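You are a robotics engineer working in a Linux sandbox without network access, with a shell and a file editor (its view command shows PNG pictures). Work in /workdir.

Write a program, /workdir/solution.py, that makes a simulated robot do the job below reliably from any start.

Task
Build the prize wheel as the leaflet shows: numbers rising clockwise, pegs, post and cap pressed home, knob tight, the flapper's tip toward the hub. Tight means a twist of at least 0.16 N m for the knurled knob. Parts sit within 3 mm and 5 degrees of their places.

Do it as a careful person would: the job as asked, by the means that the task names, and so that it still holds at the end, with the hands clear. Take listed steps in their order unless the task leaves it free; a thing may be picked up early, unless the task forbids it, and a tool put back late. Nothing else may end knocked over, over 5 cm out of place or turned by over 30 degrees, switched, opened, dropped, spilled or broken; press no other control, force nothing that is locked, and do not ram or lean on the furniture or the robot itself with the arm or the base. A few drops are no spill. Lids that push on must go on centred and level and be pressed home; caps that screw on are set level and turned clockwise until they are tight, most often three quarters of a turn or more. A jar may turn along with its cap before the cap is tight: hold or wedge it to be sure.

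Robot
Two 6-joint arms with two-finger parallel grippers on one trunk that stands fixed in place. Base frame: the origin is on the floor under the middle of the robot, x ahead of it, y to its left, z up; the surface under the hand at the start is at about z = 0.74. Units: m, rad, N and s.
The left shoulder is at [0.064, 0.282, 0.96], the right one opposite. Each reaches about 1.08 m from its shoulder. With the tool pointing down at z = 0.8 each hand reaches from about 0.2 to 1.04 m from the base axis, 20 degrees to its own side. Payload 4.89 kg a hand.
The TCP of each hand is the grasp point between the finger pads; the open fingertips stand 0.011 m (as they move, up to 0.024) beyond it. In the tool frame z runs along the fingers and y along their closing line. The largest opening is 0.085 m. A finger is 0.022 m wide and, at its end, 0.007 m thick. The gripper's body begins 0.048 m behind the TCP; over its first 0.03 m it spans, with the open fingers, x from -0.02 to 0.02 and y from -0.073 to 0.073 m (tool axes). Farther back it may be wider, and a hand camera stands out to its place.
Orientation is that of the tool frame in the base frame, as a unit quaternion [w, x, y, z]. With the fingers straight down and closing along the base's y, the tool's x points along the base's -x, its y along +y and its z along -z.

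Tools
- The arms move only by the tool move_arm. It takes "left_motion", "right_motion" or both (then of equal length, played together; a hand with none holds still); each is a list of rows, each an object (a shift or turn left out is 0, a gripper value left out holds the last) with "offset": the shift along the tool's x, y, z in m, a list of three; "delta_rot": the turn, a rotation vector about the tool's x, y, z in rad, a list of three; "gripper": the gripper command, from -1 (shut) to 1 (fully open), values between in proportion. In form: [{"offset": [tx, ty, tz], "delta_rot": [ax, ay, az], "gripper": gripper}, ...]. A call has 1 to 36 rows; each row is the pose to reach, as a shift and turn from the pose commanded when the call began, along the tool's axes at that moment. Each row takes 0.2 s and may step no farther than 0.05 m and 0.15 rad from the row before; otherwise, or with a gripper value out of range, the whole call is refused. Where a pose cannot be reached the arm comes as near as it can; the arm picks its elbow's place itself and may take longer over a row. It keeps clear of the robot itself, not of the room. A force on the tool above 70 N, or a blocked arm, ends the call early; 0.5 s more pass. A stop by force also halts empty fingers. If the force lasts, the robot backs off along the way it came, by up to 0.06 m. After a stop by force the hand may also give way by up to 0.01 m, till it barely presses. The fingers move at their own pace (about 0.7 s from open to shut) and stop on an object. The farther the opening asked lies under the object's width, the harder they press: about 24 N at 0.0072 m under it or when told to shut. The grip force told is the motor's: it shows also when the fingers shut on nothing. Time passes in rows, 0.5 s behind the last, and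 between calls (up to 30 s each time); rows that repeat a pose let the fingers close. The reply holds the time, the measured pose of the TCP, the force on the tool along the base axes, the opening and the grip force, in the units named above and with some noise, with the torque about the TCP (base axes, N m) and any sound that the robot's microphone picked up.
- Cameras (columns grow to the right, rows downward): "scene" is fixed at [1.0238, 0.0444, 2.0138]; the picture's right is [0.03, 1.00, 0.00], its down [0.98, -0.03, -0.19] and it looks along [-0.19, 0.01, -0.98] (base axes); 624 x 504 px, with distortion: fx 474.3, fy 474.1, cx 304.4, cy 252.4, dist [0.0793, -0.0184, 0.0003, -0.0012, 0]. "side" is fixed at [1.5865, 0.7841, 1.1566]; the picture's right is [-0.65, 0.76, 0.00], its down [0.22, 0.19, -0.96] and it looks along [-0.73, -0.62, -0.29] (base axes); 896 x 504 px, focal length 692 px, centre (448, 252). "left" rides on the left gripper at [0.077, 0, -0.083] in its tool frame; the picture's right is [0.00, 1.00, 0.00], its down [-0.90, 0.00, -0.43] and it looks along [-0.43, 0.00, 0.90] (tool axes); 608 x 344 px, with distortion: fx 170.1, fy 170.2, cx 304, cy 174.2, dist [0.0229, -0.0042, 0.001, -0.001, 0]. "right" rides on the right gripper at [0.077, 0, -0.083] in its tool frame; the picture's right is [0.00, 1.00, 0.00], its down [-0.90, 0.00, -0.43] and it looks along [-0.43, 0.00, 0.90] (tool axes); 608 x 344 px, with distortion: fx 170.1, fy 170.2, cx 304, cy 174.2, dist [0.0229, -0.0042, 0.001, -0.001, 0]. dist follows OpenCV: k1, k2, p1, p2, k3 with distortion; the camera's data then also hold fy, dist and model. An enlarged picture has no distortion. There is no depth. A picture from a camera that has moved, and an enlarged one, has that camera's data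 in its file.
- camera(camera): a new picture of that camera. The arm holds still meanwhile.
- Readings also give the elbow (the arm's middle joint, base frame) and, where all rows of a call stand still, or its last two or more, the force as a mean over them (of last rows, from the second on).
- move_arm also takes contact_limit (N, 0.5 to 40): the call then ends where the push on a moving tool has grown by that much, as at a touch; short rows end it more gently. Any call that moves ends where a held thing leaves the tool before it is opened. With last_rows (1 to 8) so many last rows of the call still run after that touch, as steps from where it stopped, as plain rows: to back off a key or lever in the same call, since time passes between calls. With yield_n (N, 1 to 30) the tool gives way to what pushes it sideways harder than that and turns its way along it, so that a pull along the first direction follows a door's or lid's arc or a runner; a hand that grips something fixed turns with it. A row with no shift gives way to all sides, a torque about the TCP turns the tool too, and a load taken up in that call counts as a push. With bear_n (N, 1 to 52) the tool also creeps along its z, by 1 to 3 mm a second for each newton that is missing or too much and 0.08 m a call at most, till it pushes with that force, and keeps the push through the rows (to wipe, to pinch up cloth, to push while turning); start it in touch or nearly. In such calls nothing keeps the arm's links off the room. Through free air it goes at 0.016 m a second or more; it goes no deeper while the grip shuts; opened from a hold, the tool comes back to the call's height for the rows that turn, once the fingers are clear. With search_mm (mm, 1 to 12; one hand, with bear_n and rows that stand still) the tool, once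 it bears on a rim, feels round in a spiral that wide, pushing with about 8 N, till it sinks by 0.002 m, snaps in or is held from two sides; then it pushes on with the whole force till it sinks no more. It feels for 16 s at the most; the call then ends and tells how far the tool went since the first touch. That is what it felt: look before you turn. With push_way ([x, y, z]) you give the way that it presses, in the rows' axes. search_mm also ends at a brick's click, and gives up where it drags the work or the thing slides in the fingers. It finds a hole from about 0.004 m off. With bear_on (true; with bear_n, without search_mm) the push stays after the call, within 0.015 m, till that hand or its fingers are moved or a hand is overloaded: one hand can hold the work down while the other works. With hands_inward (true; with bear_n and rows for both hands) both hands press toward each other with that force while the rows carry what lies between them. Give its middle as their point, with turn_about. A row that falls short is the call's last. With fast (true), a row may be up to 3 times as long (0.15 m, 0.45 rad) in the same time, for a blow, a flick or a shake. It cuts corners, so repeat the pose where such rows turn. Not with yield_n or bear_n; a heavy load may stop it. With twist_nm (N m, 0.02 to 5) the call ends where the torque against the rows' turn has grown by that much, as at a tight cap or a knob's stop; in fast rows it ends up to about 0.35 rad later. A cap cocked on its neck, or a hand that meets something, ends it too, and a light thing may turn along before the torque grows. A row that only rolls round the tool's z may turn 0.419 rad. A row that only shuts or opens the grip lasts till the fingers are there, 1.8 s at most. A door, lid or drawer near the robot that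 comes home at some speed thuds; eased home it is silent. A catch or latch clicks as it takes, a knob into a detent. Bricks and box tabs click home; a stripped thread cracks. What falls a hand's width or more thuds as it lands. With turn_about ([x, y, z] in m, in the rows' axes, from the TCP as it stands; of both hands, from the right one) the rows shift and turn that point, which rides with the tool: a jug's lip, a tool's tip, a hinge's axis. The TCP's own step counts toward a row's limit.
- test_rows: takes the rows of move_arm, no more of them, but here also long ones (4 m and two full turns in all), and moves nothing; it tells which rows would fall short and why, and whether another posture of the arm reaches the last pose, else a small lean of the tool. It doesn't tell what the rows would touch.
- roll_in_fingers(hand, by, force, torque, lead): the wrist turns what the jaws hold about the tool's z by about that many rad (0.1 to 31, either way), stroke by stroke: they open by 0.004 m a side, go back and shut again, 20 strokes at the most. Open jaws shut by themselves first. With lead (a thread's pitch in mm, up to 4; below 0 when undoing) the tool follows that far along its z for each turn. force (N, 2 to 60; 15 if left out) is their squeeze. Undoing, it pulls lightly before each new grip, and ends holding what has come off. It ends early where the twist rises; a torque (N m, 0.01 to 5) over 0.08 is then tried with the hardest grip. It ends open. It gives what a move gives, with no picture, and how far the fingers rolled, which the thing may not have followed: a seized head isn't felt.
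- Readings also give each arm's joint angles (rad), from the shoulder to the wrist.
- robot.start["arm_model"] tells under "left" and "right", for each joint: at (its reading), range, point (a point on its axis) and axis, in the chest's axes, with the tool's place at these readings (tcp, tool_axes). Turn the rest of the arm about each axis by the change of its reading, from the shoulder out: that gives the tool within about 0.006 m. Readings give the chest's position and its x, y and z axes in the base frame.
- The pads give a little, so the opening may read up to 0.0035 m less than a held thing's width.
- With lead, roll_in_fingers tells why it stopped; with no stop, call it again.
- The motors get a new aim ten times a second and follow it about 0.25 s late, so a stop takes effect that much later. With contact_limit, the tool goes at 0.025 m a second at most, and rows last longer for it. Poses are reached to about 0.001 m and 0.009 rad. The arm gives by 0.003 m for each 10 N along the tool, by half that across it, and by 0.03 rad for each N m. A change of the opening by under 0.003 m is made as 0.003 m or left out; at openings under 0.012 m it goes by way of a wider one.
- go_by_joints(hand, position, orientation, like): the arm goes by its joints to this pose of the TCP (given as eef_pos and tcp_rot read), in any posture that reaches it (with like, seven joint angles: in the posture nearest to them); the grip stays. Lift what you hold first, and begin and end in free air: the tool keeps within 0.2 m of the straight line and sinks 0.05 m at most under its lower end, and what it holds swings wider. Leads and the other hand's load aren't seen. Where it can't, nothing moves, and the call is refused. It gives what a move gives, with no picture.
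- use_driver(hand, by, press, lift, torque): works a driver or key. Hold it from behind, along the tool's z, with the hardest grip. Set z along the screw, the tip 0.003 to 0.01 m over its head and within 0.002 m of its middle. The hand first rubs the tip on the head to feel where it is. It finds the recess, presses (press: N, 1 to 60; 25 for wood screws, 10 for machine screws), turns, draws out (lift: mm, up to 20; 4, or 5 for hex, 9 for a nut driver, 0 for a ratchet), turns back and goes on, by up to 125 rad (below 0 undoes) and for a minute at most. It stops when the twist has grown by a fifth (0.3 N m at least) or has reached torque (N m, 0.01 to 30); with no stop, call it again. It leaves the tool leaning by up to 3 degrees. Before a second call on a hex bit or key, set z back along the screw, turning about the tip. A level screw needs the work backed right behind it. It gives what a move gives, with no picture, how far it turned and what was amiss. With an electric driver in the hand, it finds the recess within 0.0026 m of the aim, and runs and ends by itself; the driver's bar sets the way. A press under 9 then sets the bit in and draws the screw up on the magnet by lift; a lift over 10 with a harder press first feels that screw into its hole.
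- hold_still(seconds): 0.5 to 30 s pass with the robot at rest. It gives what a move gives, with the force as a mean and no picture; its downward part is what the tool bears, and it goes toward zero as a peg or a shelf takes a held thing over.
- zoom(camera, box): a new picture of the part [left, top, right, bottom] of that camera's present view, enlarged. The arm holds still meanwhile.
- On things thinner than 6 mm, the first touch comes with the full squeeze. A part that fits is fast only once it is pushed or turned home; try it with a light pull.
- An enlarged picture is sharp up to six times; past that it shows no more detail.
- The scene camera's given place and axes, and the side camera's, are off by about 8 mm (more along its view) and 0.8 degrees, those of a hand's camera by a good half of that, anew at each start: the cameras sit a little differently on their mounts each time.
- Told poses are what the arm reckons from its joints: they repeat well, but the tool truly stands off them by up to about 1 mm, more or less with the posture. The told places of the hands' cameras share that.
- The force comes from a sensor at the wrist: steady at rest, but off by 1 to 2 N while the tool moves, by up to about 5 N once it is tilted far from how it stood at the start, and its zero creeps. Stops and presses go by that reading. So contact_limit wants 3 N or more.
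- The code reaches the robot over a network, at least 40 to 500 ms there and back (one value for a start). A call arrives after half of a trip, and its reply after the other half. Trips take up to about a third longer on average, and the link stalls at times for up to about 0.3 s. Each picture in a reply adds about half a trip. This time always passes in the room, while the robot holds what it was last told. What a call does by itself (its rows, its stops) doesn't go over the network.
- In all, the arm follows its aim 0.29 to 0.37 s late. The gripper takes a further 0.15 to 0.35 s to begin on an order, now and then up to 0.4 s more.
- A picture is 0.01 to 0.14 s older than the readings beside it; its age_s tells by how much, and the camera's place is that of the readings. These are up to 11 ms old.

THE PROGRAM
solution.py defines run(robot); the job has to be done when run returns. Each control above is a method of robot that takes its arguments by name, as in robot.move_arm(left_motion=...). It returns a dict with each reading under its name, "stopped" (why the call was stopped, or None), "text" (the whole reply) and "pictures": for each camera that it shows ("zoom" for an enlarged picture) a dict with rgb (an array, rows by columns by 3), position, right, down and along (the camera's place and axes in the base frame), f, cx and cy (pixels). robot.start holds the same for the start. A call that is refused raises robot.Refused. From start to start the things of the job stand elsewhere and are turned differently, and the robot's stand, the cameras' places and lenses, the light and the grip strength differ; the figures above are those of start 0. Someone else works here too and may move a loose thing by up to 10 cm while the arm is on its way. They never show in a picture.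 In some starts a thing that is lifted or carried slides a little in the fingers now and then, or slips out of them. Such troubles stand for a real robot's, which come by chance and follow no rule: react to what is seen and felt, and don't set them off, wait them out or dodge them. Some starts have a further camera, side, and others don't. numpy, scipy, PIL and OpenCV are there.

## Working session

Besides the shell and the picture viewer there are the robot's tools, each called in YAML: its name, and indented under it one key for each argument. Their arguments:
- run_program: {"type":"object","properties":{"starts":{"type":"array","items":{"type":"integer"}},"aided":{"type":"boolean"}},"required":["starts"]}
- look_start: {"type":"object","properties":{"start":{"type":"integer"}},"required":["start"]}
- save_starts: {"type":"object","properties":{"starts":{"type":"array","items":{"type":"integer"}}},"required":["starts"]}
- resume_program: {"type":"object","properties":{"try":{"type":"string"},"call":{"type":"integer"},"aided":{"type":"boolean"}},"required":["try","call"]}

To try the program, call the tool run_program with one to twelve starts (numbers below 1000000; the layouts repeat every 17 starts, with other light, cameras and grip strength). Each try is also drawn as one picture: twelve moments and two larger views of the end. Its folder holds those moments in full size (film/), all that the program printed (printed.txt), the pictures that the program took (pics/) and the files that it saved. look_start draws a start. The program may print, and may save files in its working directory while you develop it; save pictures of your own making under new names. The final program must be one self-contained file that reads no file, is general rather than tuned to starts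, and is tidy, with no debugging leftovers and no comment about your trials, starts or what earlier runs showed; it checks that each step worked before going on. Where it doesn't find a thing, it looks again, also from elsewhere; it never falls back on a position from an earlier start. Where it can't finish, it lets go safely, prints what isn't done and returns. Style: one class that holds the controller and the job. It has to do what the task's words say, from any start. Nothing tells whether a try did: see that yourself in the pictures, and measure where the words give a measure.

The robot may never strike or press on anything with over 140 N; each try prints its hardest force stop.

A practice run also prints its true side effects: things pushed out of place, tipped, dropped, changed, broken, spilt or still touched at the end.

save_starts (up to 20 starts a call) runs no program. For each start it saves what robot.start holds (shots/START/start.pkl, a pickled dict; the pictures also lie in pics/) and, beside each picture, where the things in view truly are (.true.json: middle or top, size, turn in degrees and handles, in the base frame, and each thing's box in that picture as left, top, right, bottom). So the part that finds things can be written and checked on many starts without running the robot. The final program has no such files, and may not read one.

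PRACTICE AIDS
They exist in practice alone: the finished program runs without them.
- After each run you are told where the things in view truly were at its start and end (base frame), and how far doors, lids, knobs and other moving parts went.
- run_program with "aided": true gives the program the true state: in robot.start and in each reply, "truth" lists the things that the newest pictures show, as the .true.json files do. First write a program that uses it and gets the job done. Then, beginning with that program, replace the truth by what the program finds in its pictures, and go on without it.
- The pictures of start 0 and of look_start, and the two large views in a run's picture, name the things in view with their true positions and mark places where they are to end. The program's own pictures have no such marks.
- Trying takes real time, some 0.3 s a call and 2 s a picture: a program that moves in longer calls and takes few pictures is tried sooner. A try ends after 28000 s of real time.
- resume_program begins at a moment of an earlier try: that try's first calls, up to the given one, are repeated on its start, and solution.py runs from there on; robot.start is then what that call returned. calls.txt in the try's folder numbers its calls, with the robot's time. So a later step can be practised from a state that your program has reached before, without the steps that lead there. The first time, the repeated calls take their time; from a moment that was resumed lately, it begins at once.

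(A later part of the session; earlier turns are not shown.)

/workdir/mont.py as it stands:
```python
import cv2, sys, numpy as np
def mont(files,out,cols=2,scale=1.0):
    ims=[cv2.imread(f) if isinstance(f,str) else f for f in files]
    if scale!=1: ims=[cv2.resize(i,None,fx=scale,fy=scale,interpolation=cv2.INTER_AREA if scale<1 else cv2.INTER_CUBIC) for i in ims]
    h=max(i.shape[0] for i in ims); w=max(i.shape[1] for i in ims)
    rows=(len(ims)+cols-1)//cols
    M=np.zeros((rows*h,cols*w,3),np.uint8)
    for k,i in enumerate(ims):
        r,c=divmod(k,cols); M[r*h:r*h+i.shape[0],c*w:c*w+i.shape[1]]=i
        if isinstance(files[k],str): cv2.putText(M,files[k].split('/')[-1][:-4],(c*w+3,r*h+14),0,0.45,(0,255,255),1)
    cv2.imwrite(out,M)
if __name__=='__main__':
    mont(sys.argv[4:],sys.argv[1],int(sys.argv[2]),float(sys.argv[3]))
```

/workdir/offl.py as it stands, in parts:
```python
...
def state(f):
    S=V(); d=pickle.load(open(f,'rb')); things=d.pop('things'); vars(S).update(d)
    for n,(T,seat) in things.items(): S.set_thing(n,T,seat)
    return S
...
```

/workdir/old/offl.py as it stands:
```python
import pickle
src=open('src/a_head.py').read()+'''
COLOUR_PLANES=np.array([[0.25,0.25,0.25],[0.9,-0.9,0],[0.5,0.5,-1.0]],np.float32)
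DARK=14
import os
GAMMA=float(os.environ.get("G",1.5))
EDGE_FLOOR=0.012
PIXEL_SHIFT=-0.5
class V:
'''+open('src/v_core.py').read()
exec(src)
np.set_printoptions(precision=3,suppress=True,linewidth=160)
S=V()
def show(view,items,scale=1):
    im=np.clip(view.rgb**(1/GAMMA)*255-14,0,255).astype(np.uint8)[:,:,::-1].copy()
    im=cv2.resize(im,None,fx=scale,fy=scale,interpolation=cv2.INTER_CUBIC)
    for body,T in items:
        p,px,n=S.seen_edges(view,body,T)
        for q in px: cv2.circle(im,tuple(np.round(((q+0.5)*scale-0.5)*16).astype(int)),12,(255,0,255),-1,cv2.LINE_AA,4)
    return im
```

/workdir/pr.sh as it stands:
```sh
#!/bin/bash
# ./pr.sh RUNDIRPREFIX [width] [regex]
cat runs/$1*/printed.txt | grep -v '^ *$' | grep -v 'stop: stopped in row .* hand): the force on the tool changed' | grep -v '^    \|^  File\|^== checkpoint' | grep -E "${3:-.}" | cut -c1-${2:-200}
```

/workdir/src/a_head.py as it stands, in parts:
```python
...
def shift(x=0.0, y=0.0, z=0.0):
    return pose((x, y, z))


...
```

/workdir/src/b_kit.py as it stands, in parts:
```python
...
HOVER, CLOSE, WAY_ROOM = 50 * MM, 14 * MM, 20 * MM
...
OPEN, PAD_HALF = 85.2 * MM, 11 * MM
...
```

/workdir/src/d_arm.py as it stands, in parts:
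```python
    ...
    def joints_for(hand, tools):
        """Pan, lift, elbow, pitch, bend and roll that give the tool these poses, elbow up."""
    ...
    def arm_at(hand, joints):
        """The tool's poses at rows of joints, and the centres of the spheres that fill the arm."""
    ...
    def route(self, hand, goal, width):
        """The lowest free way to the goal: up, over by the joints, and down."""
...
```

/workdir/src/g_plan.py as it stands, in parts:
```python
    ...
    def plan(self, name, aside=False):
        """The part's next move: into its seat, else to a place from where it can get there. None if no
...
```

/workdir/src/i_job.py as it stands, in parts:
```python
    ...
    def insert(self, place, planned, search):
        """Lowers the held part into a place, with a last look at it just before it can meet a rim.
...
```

run_program:
  starts: [0,1,2,3]

```text
start 0: the program ran to its end; ended at 1410 s after 993 calls; force stops 0; side effects: none; picture: runs/032_start0/film.png
truly, at the start (base frame, m): thrust bearing middle [0.986, 0.152, 0.745], turned -78.0 degrees; wooden wheel middle [0.892, -0.356, 0.752], turned -171.0 degrees; red segment middle [0.587, 0.289, 0.746], turned -137.0 degrees; yellow segment middle [0.529, 0.459, 0.746], turned -18.0 degrees; green segment middle [0.694, 0.461, 0.746], turned -76.0 degrees; white segment middle [0.73, 0.288, 0.746], turned 101.0 degrees; blue segment middle [0.933, 0.394, 0.746], turned 153.0 degrees; orange segment middle [0.903, 0.281, 0.746], turned -147.0 degrees; hub cover middle [0.48, -0.439, 0.748], turned 178.0 degrees; red flapper middle [0.706, 0.197, 0.745], turned 40.0 degrees; brass peg middle [0.805, -0.167, 0.745], turned 94.0 degrees; brass peg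 middle [0.597, -0.317, 0.745], turned -128.0 degrees; brass peg middle [0.566, 0.095, 0.745], turned 177.0 degrees; brass peg middle [0.668, -0.164, 0.745], turned -170.0 degrees; brass peg middle [0.622, -0.095, 0.745], turned -81.0 degrees; brass peg middle [0.606, -0.248, 0.745], turned 66.0 degrees
truly, at the end (base frame, m): thrust bearing middle [0.986, 0.152, 0.745], turned -78.0 degrees; wooden wheel middle [0.892, -0.356, 0.752], turned -171.0 degrees; red segment middle [0.587, 0.289, 0.746], turned -137.0 degrees; yellow segment middle [0.529, 0.459, 0.746], turned -18.0 degrees; green segment middle [0.694, 0.461, 0.746], turned -76.0 degrees; white segment middle [0.73, 0.288, 0.746], turned 101.0 degrees; blue segment middle [0.933, 0.394, 0.746], turned 153.0 degrees; orange segment middle [0.903, 0.281, 0.746], turned -147.0 degrees; hub cover middle [0.48, -0.439, 0.748], turned 178.0 degrees; red flapper middle [0.741, 0.087, 0.801], turned 91.0 degrees; brass peg middle [0.805, -0.167, 0.745], turned 94.0 degrees; brass peg middle [0.596, -0.316, 0.745], turned 143.0 degrees; brass peg middle [0.566, 0.095, 0.745], turned 177.0 degrees; brass peg middle [0.668, -0.164, 0.745], turned -170.0 degrees; brass peg middle [0.622, -0.095, 0.745], turned -81.0 degrees; brass peg middle [0.606, -0.248, 0.745], turned 66.0 degrees
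pressed cap 20 False [ 0.08  0.57 -0.61  1.01 -7.94 -3.39] [-3.5 -0.9 20.1]
[982 1382s] pressed cap 24 False [  0.28   0.97  -0.71  -0.72 -10.17  -3.39] [-2.2 -1.1 23.1]
[984 1391s] pressed cap 30 False [  0.38   1.17  -0.81   1.52 -11.9   -1.41] [-1.7  0.4 30.3]
[986 1400s] pressed cap 36 False [  0.38   1.47  -0.91   2.28 -17.85  -1.41] [-0.5  0.4 34.5]
[991 1405s] locate base 0.9293 (739.6 -39.7 -0.1 h89.6 t0.0) v140
[992 1405s] inspect cap 0.963 (740.0 102.4 66.5 h89.6 t0.4) v141 [-3.11 -1.94 -0.02  3.81 -5.78 -0.  ]
Setback: the cap doesn't go home.
Not done: cap.
real 1959 s, 993 calls

start 1: the program ran to its end; ended at 546 s after 273 calls; force stops 0; side effects: none; picture: runs/032_start1/film.png
truly, at the start (base frame, m): thrust bearing middle [0.416, -0.331, 0.745], turned -111.0 degrees; wooden wheel middle [0.553, 0.374, 0.752], turned 71.0 degrees; red segment middle [0.54, -0.505, 0.746], turned -9.0 degrees; yellow segment middle [0.701, -0.556, 0.746], turned 90.0 degrees; green segment middle [0.725, -0.283, 0.746], turned 172.0 degrees; white segment middle [0.532, -0.267, 0.746], turned -104.0 degrees; blue segment middle [0.767, -0.437, 0.746], turned -172.0 degrees; orange segment middle [0.385, -0.014, 0.746], turned 103.0 degrees; hub cover middle [0.866, 0.307, 0.748], turned 25.0 degrees; red flapper middle [0.746, -0.157, 0.745], turned -77.0 degrees; brass peg middle [0.805, -0.071, 0.745], turned -124.0 degrees; brass peg middle [0.691, 0.109, 0.745], turned 161.0 degrees; brass peg middle [0.537, 0.127, 0.745], turned -147.0 degrees; brass peg middle [0.635, -0.22, 0.745], turned -87.0 degrees; brass peg middle [0.469, -0.14, 0.745], turned 80.0 degrees; brass peg middle [0.817, -0.291, 0.745], turned 50.0 degrees
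truly, at the end (base frame, m): thrust bearing middle [0.416, -0.331, 0.745], turned -111.0 degrees; wooden wheel middle [0.553, 0.374, 0.752], turned 71.0 degrees; red segment middle [0.54, -0.505, 0.746], turned -9.0 degrees; yellow segment middle [0.701, -0.556, 0.746], turned 90.0 degrees; green segment middle [0.725, -0.283, 0.746], turned 172.0 degrees; white segment middle [0.532, -0.267, 0.746], turned -104.0 degrees; blue segment middle [0.767, -0.437, 0.746], turned -172.0 degrees; orange segment middle [0.385, -0.014, 0.746], turned 103.0 degrees; hub cover middle [0.866, 0.307, 0.748], turned 25.0 degrees; red flapper middle [0.746, -0.157, 0.745], turned -77.0 degrees; brass peg middle [0.805, -0.071, 0.745], turned -124.0 degrees; brass peg middle [0.691, 0.109, 0.745], turned 161.0 degrees; brass peg middle [0.537, 0.127, 0.745], turned -147.0 degrees; brass peg middle [0.635, -0.22, 0.745], turned -87.0 degrees; brass peg middle [0.469, -0.14, 0.745], turned 80.0 degrees; brass peg middle [0.817, -0.291, 0.745], turned 50.0 degrees
t 0.6 turn 0 
Setback: the right hand fell short.
[240 478s] work base 0.9487 (610.2 -10.1 -0.2 h-90.2 t0.0)
[241 478s] locate leaflet 0.764 (836.6 -29.8 -0.4 h179.9 t61.0) v023
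== checkpoint 251 real 580
[251 478s] plan post right  tilt 45 w16 cost 0.7 turn 0 
Setback: the right hand fell short.
[257 512s] work base 0.9397 (610.2 -10.2 -0.2 h-90.2 t0.0)
[258 512s] locate leaflet 0.7647 (836.6 -29.8 -0.4 h179.9 t61.0) v024
== checkpoint 268 real 622
[268 512s] plan post right  tilt 35 w16 cost 2.2 turn 0 
Setback: the right hand fell short.
Not done: post, flapper, cap.
real 639 s, 273 calls

start 2: the program ran to its end; ended at 1200 s after 839 calls; force stops 0; side effects: wheel post on the floor; picture: runs/032_start2/film.png
truly, at the start (base frame, m): thrust bearing middle [0.976, 0.154, 0.745], turned -106.0 degrees; wooden wheel middle [0.827, -0.462, 0.752], turned 86.0 degrees; red segment middle [0.794, 0.141, 0.746], turned 80.0 degrees; yellow segment middle [0.762, 0.296, 0.746], turned -156.0 degrees; green segment middle [0.936, 0.294, 0.746], turned -174.0 degrees; white segment middle [0.714, 0.172, 0.746], turned 87.0 degrees; blue segment middle [0.862, 0.425, 0.746], turned 171.0 degrees; orange segment middle [0.591, 0.32, 0.746], turned 54.0 degrees; hub cover middle [0.525, -0.465, 0.748], turned 61.0 degrees; red flapper middle [0.467, 0.148, 0.745], turned 132.0 degrees; brass peg middle [0.691, -0.29, 0.745], turned -151.0 degrees; brass peg middle [0.587, -0.136, 0.745], turned 39.0 degrees; brass peg middle [0.664, -0.222, 0.745], turned -108.0 degrees; brass peg middle [0.676, 0.068, 0.745], turned -167.0 degrees; brass peg middle [0.861, 0.054, 0.745], turned 23.0 degrees; brass peg middle [0.663, -0.056, 0.745], turned 53.0 degrees
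truly, at the end (base frame, m): thrust bearing middle [0.976, 0.154, 0.745], turned -106.0 degrees; wooden wheel middle [0.827, -0.462, 0.752], turned 86.0 degrees; red segment middle [0.794, 0.141, 0.746], turned 80.0 degrees; yellow segment middle [0.762, 0.296, 0.746], turned -156.0 degrees; green segment middle [0.936, 0.294, 0.746], turned -174.0 degrees; white segment middle [0.714, 0.172, 0.746], turned 87.0 degrees; blue segment middle [0.862, 0.425, 0.746], turned 171.0 degrees; orange segment middle [0.591, 0.32, 0.746], turned 54.0 degrees; hub cover middle [0.525, -0.465, 0.748], turned 61.0 degrees; red flapper middle [0.467, 0.148, 0.745], turned 132.0 degrees; brass peg middle [0.621, 0.137, 0.745], turned 88.0 degrees; brass peg middle [0.587, -0.136, 0.745], turned 39.0 degrees; brass peg middle [0.664, -0.222, 0.745], turned -108.0 degrees; brass peg middle [0.676, 0.068, 0.745], turned -167.0 degrees; brass peg middle [0.861, 0.054, 0.745], turned 23.0 degrees; brass peg middle [0.663, -0.056, 0.745], turned 53.0 degrees
0.5485 (623.6 -197.0 0.0 h89.9 t0.0) v052
== checkpoint 823 real 1447
[823 1154s] plan peg 4 right  tilt 0 w10 cost 3.0 turn 0 [0.6  0.14]
[827 1170s] locate peg 4 0.9482 (706.1 -281.0 4.9 h-150.9 t90.0) v053
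[829 1174s] at grasp [ 0.49 -0.22  0.03 -0.5   1.94  5.5 ] [-0.8  0.   0.1]
[830 1176s] grip 0.0099 0.01 [-0.5  0.   0. ]
   stop: stopped in row 2 (right hand): the force on the tool changed by as much as was asked; the commanded pose now l
[834 1187s] laid peg 4 -0.2607
== checkpoint 836 real 1473
Setback: no hand can take the post.
Not done: post, flapper, cap.
real 1478 s, 839 calls

start 3: the program ran to its end; ended at 840 s after 488 calls; force stops 0; side effects: none; picture: runs/032_start3/film.png
truly, at the start (base frame, m): thrust bearing middle [0.604, 0.272, 0.745], turned 124.0 degrees; wooden wheel middle [0.815, -0.356, 0.752], turned 45.0 degrees; red segment middle [0.695, 0.282, 0.746], turned 70.0 degrees; yellow segment middle [0.545, 0.463, 0.746], turned -15.0 degrees; green segment middle [0.889, 0.33, 0.746], turned -174.0 degrees; white segment middle [0.438, 0.269, 0.746], turned 66.0 degrees; blue segment middle [0.767, 0.446, 0.746], turned -41.0 degrees; orange segment middle [0.904, 0.123, 0.746], turned 104.0 degrees; hub cover middle [0.504, -0.427, 0.748], turned 161.0 degrees; red flapper middle [0.67, 0.424, 0.745], turned -178.0 degrees; brass peg middle [0.593, -0.328, 0.745], turned -154.0 degrees; brass peg middle [0.494, -0.079, 0.745], turned 46.0 degrees; brass peg middle [0.492, -0.101, 0.745], turned -161.0 degrees; brass peg middle [0.531, -0.312, 0.745], turned -33.0 degrees; brass peg middle [0.622, 0.164, 0.745], turned -46.0 degrees; brass peg middle [0.528, 0.077, 0.745], turned 81.0 degrees
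truly, at the end (base frame, m): thrust bearing middle [0.604, 0.273, 0.745], turned 125.0 degrees; wooden wheel middle [0.815, -0.356, 0.752], turned 45.0 degrees; red segment middle [0.695, 0.282, 0.746], turned 70.0 degrees; yellow segment middle [0.545, 0.463, 0.746], turned -15.0 degrees; green segment middle [0.889, 0.33, 0.746], turned -174.0 degrees; white segment middle [0.437, 0.269, 0.746], turned 67.0 degrees; blue segment middle [0.767, 0.446, 0.746], turned -41.0 degrees; orange segment middle [0.904, 0.123, 0.746], turned 104.0 degrees; hub cover middle [0.504, -0.427, 0.748], turned 161.0 degrees; red flapper middle [0.691, 0.087, 0.801], turned 92.0 degrees; brass peg middle [0.593, -0.328, 0.745], turned -154.0 degrees; brass peg middle [0.494, -0.079, 0.745], turned 46.0 degrees; brass peg middle [0.492, -0.101, 0.745], turned -161.0 degrees; brass peg middle [0.531, -0.312, 0.745], turned -33.0 degrees; brass peg middle [0.638, 0.172, 0.745], turned 23.0 degrees; brass peg middle [0.528, 0.077, 0.745], turned 81.0 degrees
he commanded pose now li
[477] heard snap cap
[477 823s] touched cap [-0.1   0.36  0.83 -1.97  4.01  5.04] [ 0.5 -0.6 -0.2]
[479 826s] pressed cap 12 True [-0.    0.36  0.33  0.    0.    5.04] [-2.2  0.9 12.6]
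[483 831s] locate base 0.9407 (691.5 -41.2 -0.3 h90.3 t0.0) v088
[484 831s] inspect cap 0.963 (690.8 101.7 66.8 h90.3 t0.4) v089 [-0.12 -0.42  0.59 -5.21 -3.51 -0.  ]
[486 834s] locate base 0.9337 (691.5 -40.8 -0.3 h90.0 t0.0) v090
[487 834s] inspect flapper 0.9877 (691.1 101.4 56.1 h-88.1 t0.0) v091 [ 0.74 -0.05 -0.13  0.    0.   -2.  ]
The prize wheel is built.
real 1005 s, 488 calls
```

```bash
cd /workdir; for s in 0 1 2 3; do echo "--- $s"; ./pr.sh 032_start$s 110 'plan|Setback|thrown|locate (post|cap|knob|flap)|load|DROP|down|laid|rolled|Trace|Error' | sed 's/^\[\([0-9]*\) [0-9]*s\]/\1/; s/\[ *[-0-9].*$//' | awk '{printf "%s; ", $0} /Setback/{print ""}' | cut -c1-420 | head -24; done
```

```text
--- 0
45 plan knob right  tilt 0 w33 cost 0.0 turn 0 ; 47 locate knob 1 (635.7 200.1 0.0 h0.0 t0.0) v001; 52 load knob 1 (635.1 199.4 51.1 h45.0 t0.1) v002 ; thrown knob ; Setback: test release.; 
68 plan knob right  tilt 0 w33 cost 0.0 turn 0 ; 70 locate knob 0.02127 (627.7 -378.4 -0.0 h0.0 t0.0) v004; Setback: the knob isn't where it was.; 
84 plan knob right  tilt 0 w33 cost 0.1 turn 0 ; 86 locate knob 0.9756 (621.4 -426.9 0.0 h0.0 t0.0) v006; 91 load knob 1 (621.5 -426.5 50.1 h-90.0 t0.1) v007 ; thrown knob ; Setback: test release.; 
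107 plan knob right  tilt 45 w33 cost 3.0 turn 0 ; 109 locate knob 0.9487 (685.8 -390.0 -0.3 h0.0 t0.0) v009; 109 plan knob right  tilt 0 w33 cost 0.1 turn 0 ; 111 locate knob 0.9157 (685.9 -389.8 -0.2 h0.0 t0.0) v010; 119 load knob 1 (740.4 -39.5 92.8 h74.8 t0.2) v012 ; 120 down knob 9.148 ; 124 plan post right  tilt 0 w16 cost 0.0 turn 0 ; 126 locate post 0.8685 (574.8 15.3 15.1 h88.8 t0.0) v015; 131 load post 0.78
157 plan post right  tilt 45 w16 cost 0.5 turn 0 ; 159 locate post 0.5538 (646.0 -431.0 -0.0 h1.7 t0.0) v019; 159 plan post right  tilt 0 w16 cost 0.2 turn 0 ; 161 locate post 0.3953 (653.4 -428.7 8.0 h-170.3 t90.0) v020; Setback: the post isn't where it was.; 
185 plan post right  tilt 45 w16 cost 1.2 turn 0 ; 187 locate post 0.5212 (618.6 -433.3 8.0 h3.2 t90.0) v022; Setback: the post isn't where it was.; 
211 plan post right  tilt 35 w16 cost 1.2 turn 0 ; 213 locate post 0.42 (625.5 -428.3 0.0 h1.6 t0.0) v024; Setback: the post isn't where it was.; 
237 plan post right  tilt 45 w16 cost 2.6 turn 0 ; 239 locate post 0.554 (618.5 -432.9 7.9 h2.7 t90.0) v026; 248 load post 0.9333 (740.3 103.3 39.6 h-45.4 t0.8) v029 ; 249 down post 0.6337 ; 268 plan flapper left  tilt 0 w21 cost 0.1 turn 0 ; 271 locate flapper 0.9007 (716.9 207.0 -0.0 h-140.1 t0.0) v036; 276 load flapper 0.815 (717.3 206.8 50.2 h-140.3 t0.0) v038 ; thrown flapper ; Setback: test release.; 
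292 plan flapper right  tilt 0 w21 cost 0.4 turn 0 ; 294 locate flapper 0.9084 (650.5 193.3 -0.1 h156.9 t0.0) v040; 299 load flapper 0.8438 (650.6 193.8 49.6 h157.5 t0.0) v041 ; thrown flapper ; Setback: test release.; 
315 plan flapper right  tilt 0 w21 cost 0.3 turn 0 ; 317 locate flapper 0.9187 (735.7 -230.0 -0.0 h-111.0 t0.0) v043; 322 load flapper 0.8107 (736.0 -230.2 49.8 h-111.0 t0.4) v044 ; thrown flapper ; Setback: test release.; 
338 plan flapper right  tilt 0 w21 cost 0.4 turn 0 ; 341 locate flapper 0.9752 (595.4 -434.0 -0.0 h-178.3 t0.0) v046; 348 locate post 0.7233 (740.0 102.0 21.4 h90.3 t0.0) v049; 350 load flapper 0.9266 (739.9 100.9 82.2 h-89.2 t0.0) v050 ; 351 down flapper 5.75 ; 354 locate post 0.9909 (740.1 102.9 21.5 h90.2 t0.0) v052; 356 load flapper 0.9355 (740.3 102.4 82.3 h-89.6 t0.3) v053 ; 357 down flapper -0.3748 ; 361 plan 
372 laid cap -0.1299; 387 plan cap right  tilt 0 w18 cost 0.1 turn 0 ; 389 locate cap 0.9815 (651.7 207.2 -0.2 h0.0 t0.0) v059; 394 load cap 1 (651.5 207.3 49.5 h15.0 t0.0) v060 ; thrown cap ; Setback: test release.; 
410 plan cap right  tilt 0 w18 cost 0.1 turn 0 ; 412 locate cap 0.963 (594.7 -537.3 0.3 h0.0 t0.0) v062; 417 load cap 0.9375 (596.4 -537.2 50.3 h-90.0 t0.0) v063 ; thrown cap ; Setback: test release.; 
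433 plan cap right  tilt 0 w18 cost 0.1 turn 0 ; 435 locate cap 0.9815 (622.4 -518.6 -0.2 h0.0 t0.0) v065; 440 load cap 1 (622.3 -518.4 49.2 h-75.0 t0.2) v066 ; thrown cap ; Setback: test release.; 
457 plan cap right  tilt 45 w18 cost 0.7 turn 0 ; 459 locate cap 0.8186 (632.3 -287.0 8.8 h-84.8 t90.0) v068; 466 locate post 0.4324 (740.0 105.7 21.3 h89.3 t0.0) v071; 468 load cap 0.8966 (741.7 107.7 82.7 h-30.8 t0.2) v072 ; 469 down cap 7.559 ; 472 locate post 0.1553 (739.9 104.6 21.1 h89.3 t0.0) v074; 474 load cap 0.7742 (742.8 109.1 81.5 h-30.9 t0.3) v075 ; 475 down cap 7.167 ; Setback: the cap isn't in its seat
539 plan cap left  tilt 45 w18 cost 3.5 turn 0 ; 541 locate cap 0 (800.5 153.7 15.8 h180.0 t180.0) v081; Setback: the cap isn't where it was.; 
622 locate post 0.5525 (737.7 105.9 21.1 h89.8 t0.0) v084; Setback: the cap doesn't go home.; 
Setback: the cap doesn't go home.; 
Setback: the cap doesn't go home.; 
Setback: the cap doesn't go home.; 
Setback: the cap doesn't go home.; 
Setback: the cap doesn't go home.; 
Setback: the cap doesn't go home.; 
Setback: the cap doesn't go home.; 
--- 1
44 plan knob left  tilt 0 w33 cost 0.0 turn 0 ; 46 locate knob 1 (364.3 -187.7 -0.1 h0.0 t0.0) v001; 51 load knob 1 (364.1 -187.6 50.1 h-44.8 t0.1) v002 ; Setback: the left hand fell short.; 
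55 laid knob 0.2297; 70 plan knob left  tilt 0 w33 cost 0.0 turn 0 ; 72 locate knob 0.9756 (443.6 15.7 0.0 h0.0 t0.0) v004; 77 load knob 1 (443.4 15.8 50.9 h-30.0 t0.1) v006 ; thrown knob ; Setback: test release.; 
94 plan knob right  tilt 45 w33 cost 0.2 turn 0 ; 96 locate knob 0.6933 (324.7 -141.5 16.3 h0.8 t90.0) v008; 104 load knob 0.6342 (610.7 -10.1 91.2 h13.7 t1.0) v010 ; 105 down knob 8.801 ; 109 plan post right  tilt 0 w16 cost 0.0 turn 0 ; 111 locate post 0.7243 (775.5 -64.8 15.0 h89.6 t0.0) v013; 116 load post 0.7497 (775.2 -64.5 65.4 h14.6 t0.1) v015 ; thrown post ; Setback: test release.; 
132 plan post right  tilt 45 w16 cost 0.7 turn 0 ; Setback: the right hand fell short.; 
149 plan post right  tilt 35 w16 cost 1.2 turn 0 ; Setback: the right hand fell short.; 
166 plan post right  tilt 35 w16 cost 1.3 turn 0 ; Setback: the right hand fell short.; 
183 plan post right  tilt 45 w16 cost 1.6 turn 0 ; Setback: the right hand fell short.; 
200 plan post right  tilt 45 w16 cost 1.3 turn 0 ; Setback: the right hand fell short.; 
217 plan post right  tilt 35 w16 cost 1.5 turn 0 ; Setback: the right hand fell short.; 
234 plan post right  tilt 45 w16 cost 0.6 turn 0 ; Setback: the right hand fell short.; 
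251 plan post right  tilt 45 w16 cost 0.7 turn 0 ; Setback: the right hand fell short.; 
268 plan post right  tilt 35 w16 cost 2.2 turn 0 ; Setback: the right hand fell short.; 
--- 2
42 plan knob left  tilt -12 w33 cost 0.2 turn 0 ; 44 locate knob 1 (905.7 103.4 0.1 h0.0 t0.0) v001; 49 load knob 0.7 (905.4 103.9 50.2 h-15.0 t0.1) v002 ; thrown knob ; Setback: test release.; 
65 plan knob right  tilt 0 w33 cost 0.0 turn 0 ; 67 locate knob 1 (615.4 183.8 -0.1 h0.0 t0.0) v004; 72 load knob 1 (614.5 184.1 50.5 h45.0 t0.1) v005 ; thrown knob ; Setback: test release.; 
88 plan knob right  tilt 45 w33 cost 2.8 turn 0 ; 90 locate knob 0.9231 (589.4 -2.8 16.9 h180.0 t180.0) v007; 96 laid knob -0.7527; 98 plan knob right  tilt 45 w33 cost 0.4 turn 0 ; 100 locate knob 0.7162 (673.5 -601.4 16.3 h-30.6 t90.0) v008; 108 load knob 0.8875 (786.5 -140.4 93.1 h30.1 t5.9) v010 ; 109 down knob 14 ; 114 load knob 0.9093 (788.6 -140.9 91.6 h29.8 t0.3) v012 ; 115 down knob 13.16 ; 121 plan post lef
214 plan post right  tilt -25 w16 cost 3.1 turn 0 ; 216 locate post 0.4467 (252.5 141.4 8.0 h-114.6 t90.0) v022; Setback: the post isn't where it was.; 
Setback: no hand can take the post.; 
339 plan post left  tilt -25 w16 cost 3.4 turn 0 ; 341 locate post 0.2788 (983.0 480.8 8.0 h178.4 t90.0) v025; Setback: the post isn't where it was.; 
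424 plan post right  tilt 45 w16 cost 0.6 turn 0 ; 428 locate post 0.3602 (230.5 115.6 8.0 h-0.1 t90.0) v030; Setback: the post isn't where it was.; 
513 plan post left  tilt 45 w16 cost 1.8 turn 0 ; 517 locate post 0.4558 (343.1 112.8 8.0 h180.0 t90.0) v035; Setback: the post isn't where it was.; 
602 plan post right  tilt -25 w16 cost 3.4 turn 0 ; 604 locate post 0.4517 (330.0 122.0 8.0 h99.9 t90.0) v040; Setback: the post isn't where it was.; 
649 plan post right  tilt 0 w16 cost 4.4 turn 0 ; 653 locate post 0.2791 (276.5 -671.2 8.0 h-90.3 t90.0) v042; Setback: the post isn't where it was.; 
Setback: the post isn't to be seen.; 
821 plan post right  tilt 0 w16 cost 0.3 turn 0 ; 823 locate post 0.7581 (632.9 -277.2 8.0 h-90.0 t90.0) v051; 823 plan peg 4 right  tilt 0 w10 cost 3.0 turn 0 ; 834 laid peg 4 -0.2607; Setback: no hand can take the post.; 
--- 3
44 plan knob left  tilt 0 w33 cost 0.0 turn 0 ; 46 locate knob 0.9878 (675.4 186.7 -0.0 h0.0 t0.0) v001; 51 load knob 1 (675.0 186.9 50.5 h-15.0 t0.1) v002 ; thrown knob ; Setback: test release.; 
67 plan knob right  tilt 0 w33 cost 0.0 turn 0 ; 69 locate knob 0.8611 (486.2 288.8 -0.1 h0.0 t0.0) v004; 74 load knob 0.9792 (486.3 288.9 50.0 h-0.0 t0.1) v006 ; thrown knob ; Setback: test release.; 
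90 plan knob left  tilt 0 w33 cost 0.1 turn 0 ; 92 locate knob 0.9744 (608.8 -236.3 17.5 h180.0 t180.0) v008; 92 plan knob right  tilt 45 w33 cost 3.2 turn 0 ; 95 locate knob 1 (608.4 -236.0 17.3 h180.0 t180.0) v009; 101 laid knob -0.1742; 103 plan knob right  tilt 45 w33 cost 0.7 turn 0 ; 105 locate knob 0.7875 (649.4 -299.0 16.2 h60.7 t90.0) v010; 113 load knob 0.7562 (692.1 -39.5 92.7 h30.7 t0.7) v012 ; 114 down k
141 plan post right  tilt 0 w16 cost 0.1 turn 0 ; 143 locate post 0.8629 (525.7 14.6 15.0 h90.2 t0.0) v018; 148 load post 0.7845 (525.7 14.6 65.5 h0.2 t0.1) v020 ; thrown post ; Setback: test release.; 
164 plan post left  tilt 0 w16 cost 3.0 turn 0 ; 166 locate post 0.6156 (606.0 160.4 8.1 h31.0 t90.0) v022; 166 plan post left  tilt 45 w16 cost 0.5 turn 0 ; 168 locate post 0.4267 (635.7 184.6 0.0 h31.0 t0.0) v023; Setback: the post isn't where it was.; 
182 plan post left  tilt 35 w16 cost 0.8 turn 0 ; 184 locate post 0.6272 (632.6 176.8 8.0 h-148.4 t90.0) v025; 184 plan post left  tilt 0 w16 cost 2.9 turn 0 ; 187 locate post 0.3849 (629.8 174.6 -0.1 h-148.4 t0.0) v026; Setback: the post isn't where it was.; 
202 plan post right  tilt 0 w16 cost 3.2 turn 0 ; 204 locate post 0.714 (603.8 159.1 8.2 h30.9 t90.0) v028; 204 plan post left  tilt 45 w16 cost 0.5 turn 0 ; 207 locate post 0.7072 (601.7 157.9 8.0 h30.7 t90.0) v029; 217 load post 0.6914 (691.2 101.0 39.7 h-149.5 t0.1) v032 ; 218 down post 10.69 ; 224 load post 0.8308 (689.5 101.0 44.8 h-150.5 t14.7) v035 ; 225 down post 1.98 ; 244 plan flapper left  tilt 0 w21 cost 
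268 plan flapper left  tilt 0 w21 cost 0.2 turn 0 ; 270 locate flapper 0.9731 (621.3 470.6 -0.0 h136.5 t0.0) v045; 275 load flapper 0.8494 (621.7 471.2 49.4 h137.5 t0.0) v047 ; thrown flapper ; Setback: test release.; 
291 plan flapper right DRAG ; 293 locate flapper 0.7073 (613.8 233.8 10.5 h170.3 t90.0) v049; 311 plan flapper right  tilt 0 w21 cost 0.3 turn 0 ; 314 locate flapper 0.9587 (612.9 225.4 -0.0 h159.3 t0.0) v054; 319 load flapper 0.8876 (612.1 225.6 50.3 h159.7 t0.0) v057 ; thrown flapper ; Setback: test release.; 
336 plan flapper right  tilt 12 w21 cost 0.4 turn 0 ; 338 locate flapper 1 (540.3 183.9 -0.0 h46.1 t0.0) v059; 346 locate post 0.9211 (691.0 101.4 21.2 h91.9 t0.0) v061; 348 load flapper 0.9704 (691.7 100.6 81.9 h-87.8 t0.3) v062 ; 349 down flapper 0.03054 ; 353 plan cap right  tilt 0 w18 cost 0.0 turn 0 ; 356 locate cap 0.963 (566.6 56.2 -0.2 h0.0 t0.0) v065; 361 load cap 1 (567.4 55.9 49.7 h30.0 t0.0) v066 ; thrown
377 plan cap right  tilt 45 w18 cost 3.2 turn 0 ; 379 locate cap 0.7595 (631.4 -465.7 8.9 h100.0 t90.0) v068; 379 plan cap right  tilt 45 w18 cost 0.8 turn 0 ; 382 locate cap 0.7093 (630.8 -466.2 8.9 h90.3 t90.0) v069; 387 load cap 0.5688 (632.1 -466.5 59.0 h1.0 t90.0) v070 ; Setback: the cap doesn't sit in the fingers as it should.; 
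390 laid cap 0.05273; 405 plan cap right  tilt 0 w18 cost 0.1 turn 0 ; 407 locate cap 0.7426 (586.7 -155.9 8.8 h-175.0 t90.0) v072; 407 plan cap left  tilt 0 w18 cost 3.1 turn 0 ; 410 locate cap 0.8177 (574.8 -156.9 8.9 h5.6 t90.0) v073; 410 plan cap left  tilt 35 w18 cost 1.1 turn 0 ; 412 locate cap 0.7075 (574.6 -156.9 9.0 h5.2 t90.0) v074; 417 load cap 0.7767 (575.3 -158.4 63.5 h-174.9 t103.9) v075 ; thrown cap ; 
433 plan cap left  tilt 0 w18 cost 0.2 turn 0 ; 435 locate cap 0.963 (731.5 386.7 0.2 h0.0 t0.0) v077; 440 load cap 0.9881 (731.8 387.1 50.6 h-15.0 t0.0) v078 ; thrown cap ; Setback: test release.; 
456 plan cap left  tilt 45 w18 cost 0.7 turn 0 ; 458 locate cap 0.6964 (580.3 173.6 8.8 h-72.1 t90.0) v080; 465 locate post 0.9351 (691.2 101.8 21.2 h90.1 t0.0) v082; 467 load cap 0.9118 (691.3 102.1 81.6 h-74.5 t0.0) v083 ; 468 down cap 3.022 ; 
```

```bash
cd /workdir && python3 mont.py view/m.png 3 0.85 runs/032_start0/v019*.jpg runs/032_start0/v020*.jpg runs/032_start0/v022*.jpg runs/032_start0/v024*.jpg runs/032_start0/v026*.jpg runs/032_start0/v029*.jpg runs/032_start3/v02[2356]*.jpg runs/032_start3/v02[89]*.jpg
```

```text
(no output)
```

View /workdir/view/m.png

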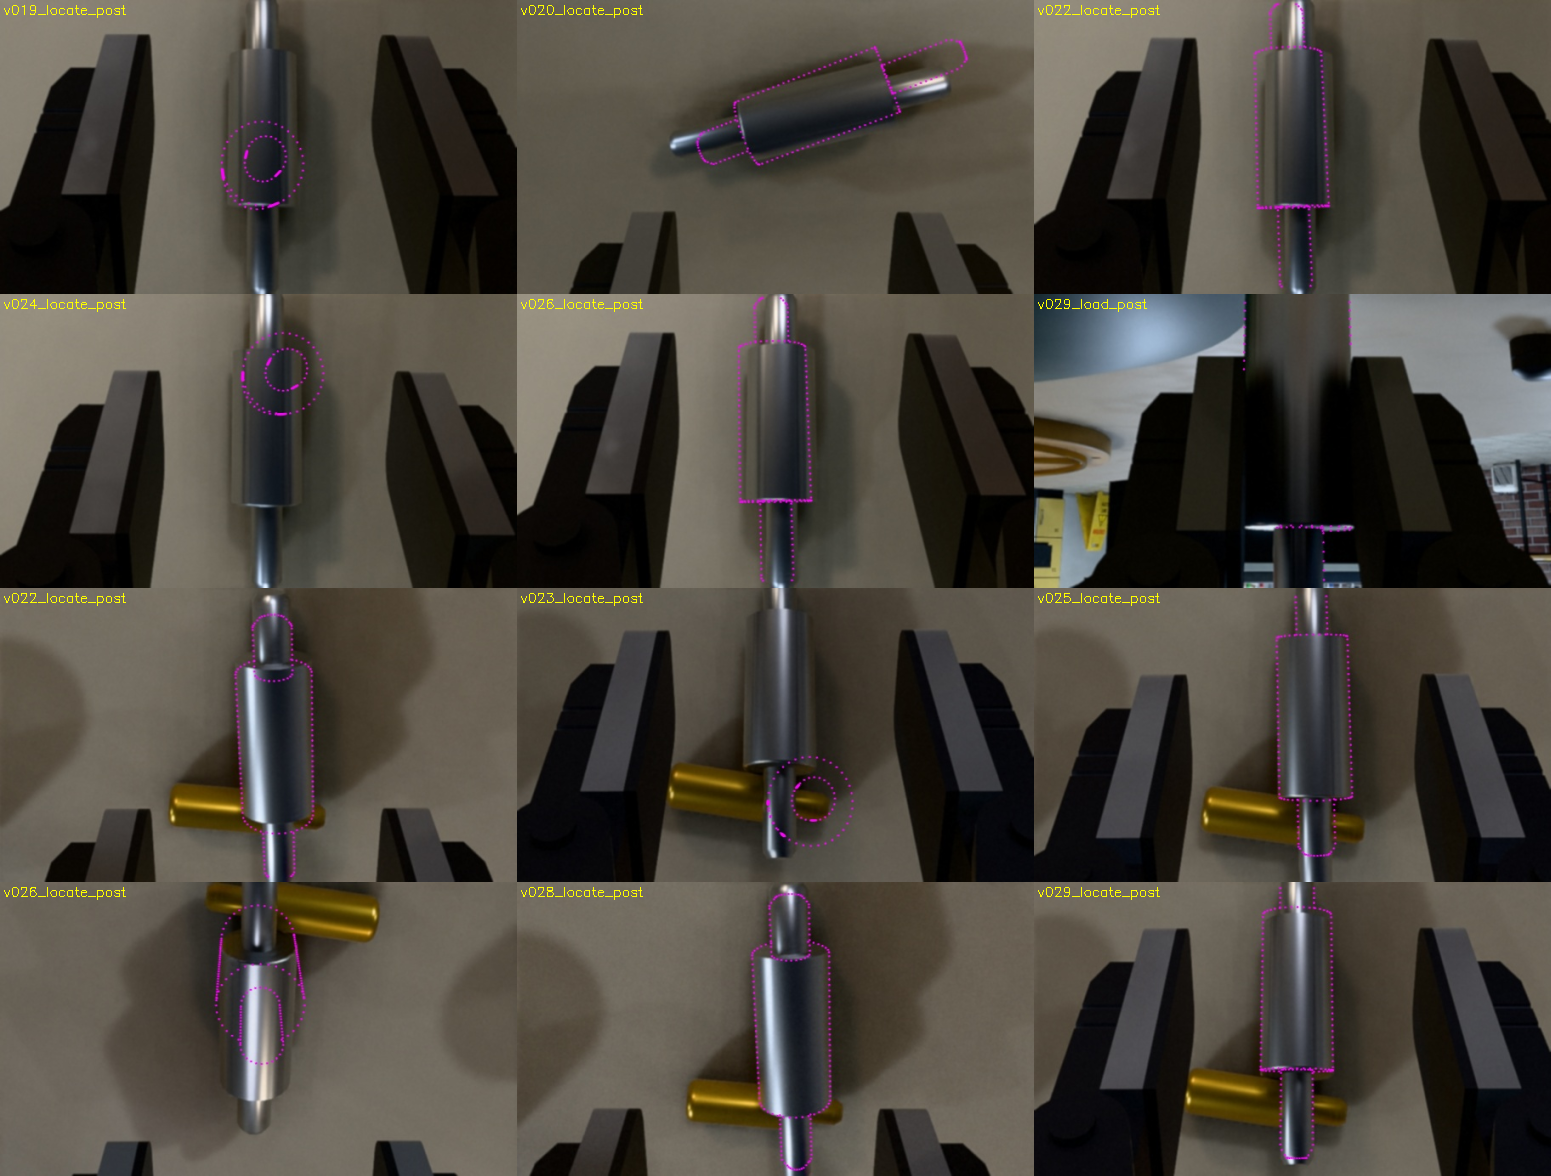

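```bash
cd /workdir && sed -n '132,136p;149,152p' runs/032_start1/calls.txt | cut -c1-400; python3 - <<'E'
import sys; sys.path.insert(0,'/workdir')
from offl import *
S=state('runs/032_start1/state0132.pkl')
print(S.things['post'].T[:3,3],S.table)
m=S.plan('post'); goal=shift(z=HOVER+0.008)@m.part@m.hold.tool
print(m.hand,goal,S.joints_for(m.hand,goal))
way=S.route(m.hand,goal,OPEN)
for T in way[::len(way)//10]: 
    j=S.joints_for(m.hand,T); c=S.arm_at(m.hand,j[None])[1][0]
    print(T[:3,3],j,'wrist',c[[22,-4,-1]].round(2).tolist())
E
python3 mont.py view/m.png 3 0.85 runs/032_start0/v06[89]*.jpg runs/032_start0/v07[0-9]*.jpg
```

```text
132 251.7 s zoom
133 264.9 s move_arm
134 267.3 s move_arm
135 269.0 s move_arm
136 273.7 s move_arm
149 284.4 s zoom
150 297.7 s move_arm
151 300.1 s move_arm
152 302.0 s move_arm
[0.283 0.162 0.748] [[ 0.204 -0.624]
 [ 1.04   0.564]]
right [[ 0.683 -0.257  0.683  0.249]
 [-0.182 -0.966 -0.182  0.171]
 [ 0.707  0.    -0.707  0.824]
 [ 0.     0.     0.     1.   ]] [ 1.321  0.673  1.757  0.01   2.356 -1.557]
[ 0.42  -0.449  1.121] [-0.46  -0.379  1.93  -0.004  1.571 -0.464] wrist [[0.27, -0.52, 1.36], [0.31, -0.39, 1.36], [0.43, -0.45, 1.36]]
[ 0.451 -0.418  1.103] [-0.297 -0.282  1.914 -0.003  1.643 -0.564] wrist [[0.32, -0.5, 1.34], [0.34, -0.36, 1.34], [0.47, -0.4, 1.34]]
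[ 0.482 -0.372  1.081] [-0.12  -0.178  1.897 -0.002  1.721 -0.673] wrist [[0.37, -0.46, 1.32], [0.36, -0.32, 1.32], [0.5, -0.34, 1.32]]
[ 0.505 -0.315  1.056] [ 0.058 -0.073  1.88  -0.     1.799 -0.782] wrist [[0.41, -0.4, 1.29], [0.38, -0.27, 1.29], [0.51, -0.26, 1.29]]
[ 0.517 -0.248  1.029] [ 0.235  0.032  1.863  0.001  1.877 -0.891] wrist [[0.43, -0.33, 1.26], [0.38, -0.21, 1.26], [0.51, -0.17, 1.26]]
[ 0.516 -0.173  1.   ] [ 0.413  0.137  1.845  0.002  1.956 -1.   ] wrist [[0.44, -0.25, 1.22], [0.37, -0.14, 1.22], [0.49, -0.09, 1.22]]
[ 0.498 -0.095  0.968] [ 0.59   0.241  1.828  0.004  2.034 -1.109] wrist [[0.43, -0.17, 1.19], [0.34, -0.07, 1.19], [0.45, 0.0, 1.18]]
[ 0.464 -0.018  0.935] [ 0.767  0.346  1.811  0.005  2.112 -1.217] wrist [[0.4, -0.09, 1.14], [0.29, -0.01, 1.14], [0.38, 0.08, 1.14]]
[0.411 0.055 0.9  ] [ 0.945  0.451  1.793  0.007  2.19  -1.326] wrist [[0.35, -0.02, 1.1], [0.22, 0.04, 1.1], [0.3, 0.15, 1.1]]
[0.342 0.117 0.865] [ 1.122  0.555  1.776  0.008  2.269 -1.435] wrist [[0.28, 0.04, 1.05], [0.15, 0.07, 1.05], [0.21, 0.2, 1.05]]
[0.26  0.166 0.828] [ 1.3    0.66   1.759  0.01   2.347 -1.544] wrist [[0.2, 0.08, 1.0], [0.06, 0.09, 1.0], [0.1, 0.22, 1.0]]
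```

View /workdir/view/m.png

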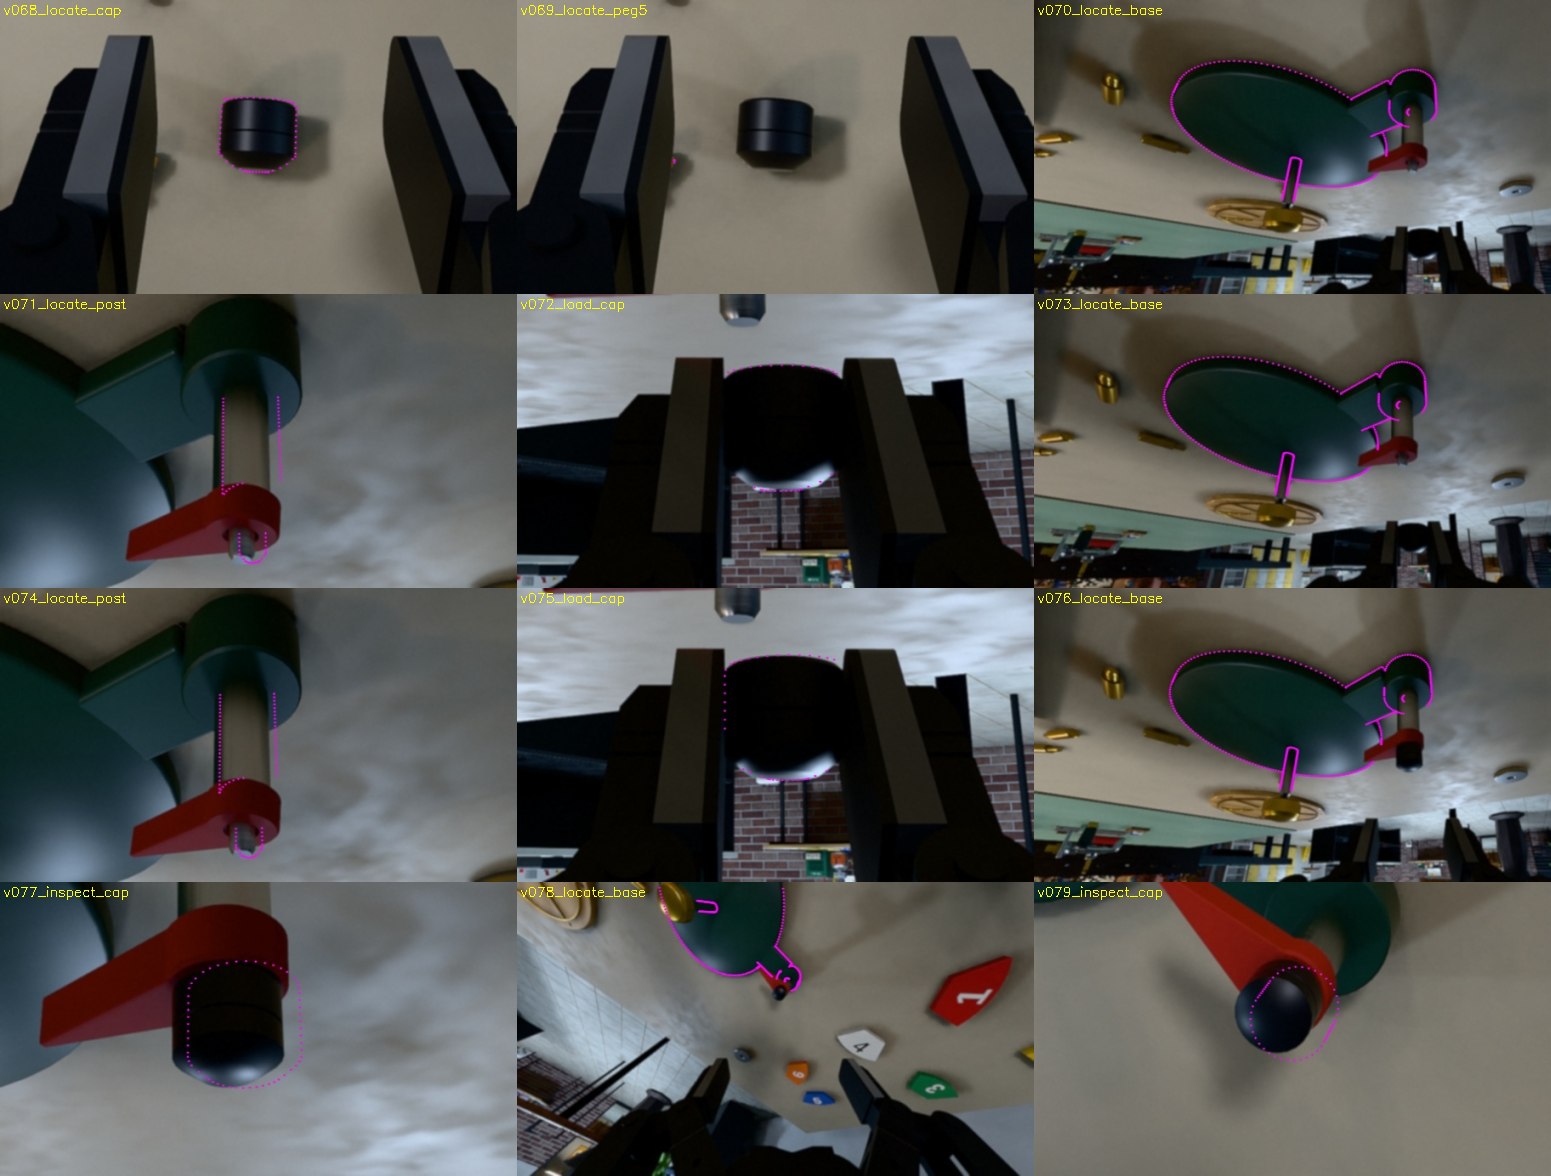

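```bash
cd /workdir && grep -h -E "(pressed|touched) (post|cap)|heard snap (post|cap)" runs/02[789]*/printed.txt runs/032_start[03]/printed.txt | sed -E 's/^\[[0-9]+( [0-9]+s)?\] //; s/\[ *[-0-9.]+ +[-0-9.]+ +([-0-9.]+) .*/\1/' | awk '{printf "%s; ", $0} /True/{print ""}' | cut -c1-260; grep -h "locate post" runs/02[789]*/printed.txt | awk '{printf "%s ", $5}'; echo; grep -h -E "down (cap|post)" runs/02[789]*/printed.txt | awk '{printf "%s %s; ", $4,$5}'
```

```text
touched post 1.2; pressed post 12 False 0.9; heard snap post; pressed post 20 True -0.1; 
heard snap cap; touched cap 0.37; pressed cap 12 True 0.17; 
touched post 1.49; pressed post 12 False 0.99; heard snap post; pressed post 20 True -0.01; 
heard snap cap; touched cap 0.53; pressed cap 12 True 0.23; 
touched post 1.23; pressed post 12 False 0.43; heard snap post; pressed post 20 True -0.27; 
heard snap cap; touched cap 0.07; pressed cap 12 True -0.33; 
touched post 1.67; heard snap post; pressed post 12 True 0.07; 
heard snap cap; touched cap 0.8; pressed cap 12 True 0.1; 
touched post 0.81; pressed post 12 False 0.31; heard snap post; pressed post 20 True -0.59; 
touched cap 1.12; heard snap cap; pressed cap 12 True -0.18; 
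touched post 2.23; pressed post 12 False 1.83; heard snap post; pressed post 20 True 1.23; 
touched cap 2.22; heard snap cap; pressed cap 12 True 1.02; 
touched post 1.25; pressed post 12 False 0.85; heard snap post; pressed post 20 True 0.05; 
touched cap 1.6; heard snap cap; pressed cap 12 True -0.; 
touched post 1.1; pressed post 12 False 0.6; heard snap post; pressed post 20 True -0.3; 
heard snap cap; touched cap 0.29; pressed cap 12 True -0.21; 
touched post 1.21; pressed post 12 False 1.01; heard snap post; pressed post 20 True 0.11; 
touched cap 1.12; heard snap cap; pressed cap 12 True -0.28; 
touched post 1.52; pressed post 12 False 1.22; heard snap post; pressed post 20 True 0.22; 
heard snap cap; touched cap 0.02; pressed cap 12 False -0.18; pressed cap 20 False -0.28; pressed cap 24 False -0.48; pressed cap 30 False -0.58; pressed cap 36 False -0.38; touched cap -0.13; pressed cap 12 False -0.33; pressed cap 20 False -0.43; pressed cap
heard snap cap; touched cap 0.83; pressed cap 12 True 0.33; 
0.8194 0.8025 0.8714 0.7608 0.9217 0.9453 0.7705 0.9387 0.9671 0.83 0.8931 0.931 0.9 0.9148 0.9768 0.7667 0.8438 0.9608 0.7458 0.8344 0.9589 0.9268 0.8802 0.9926 0.7288 0.8712 0.9908 0.6531 
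post 0.666; cap 3.379; post 0.5601; cap 2.535; post 0.139; cap 3.481; post 1.454; cap 2.7; post 0.7795; cap 2.963; post 0.9418; cap 3.101; post 0.9041; cap 2.429; post 0.7502; cap 3.226; post 0.5154; cap 3.044; 
```

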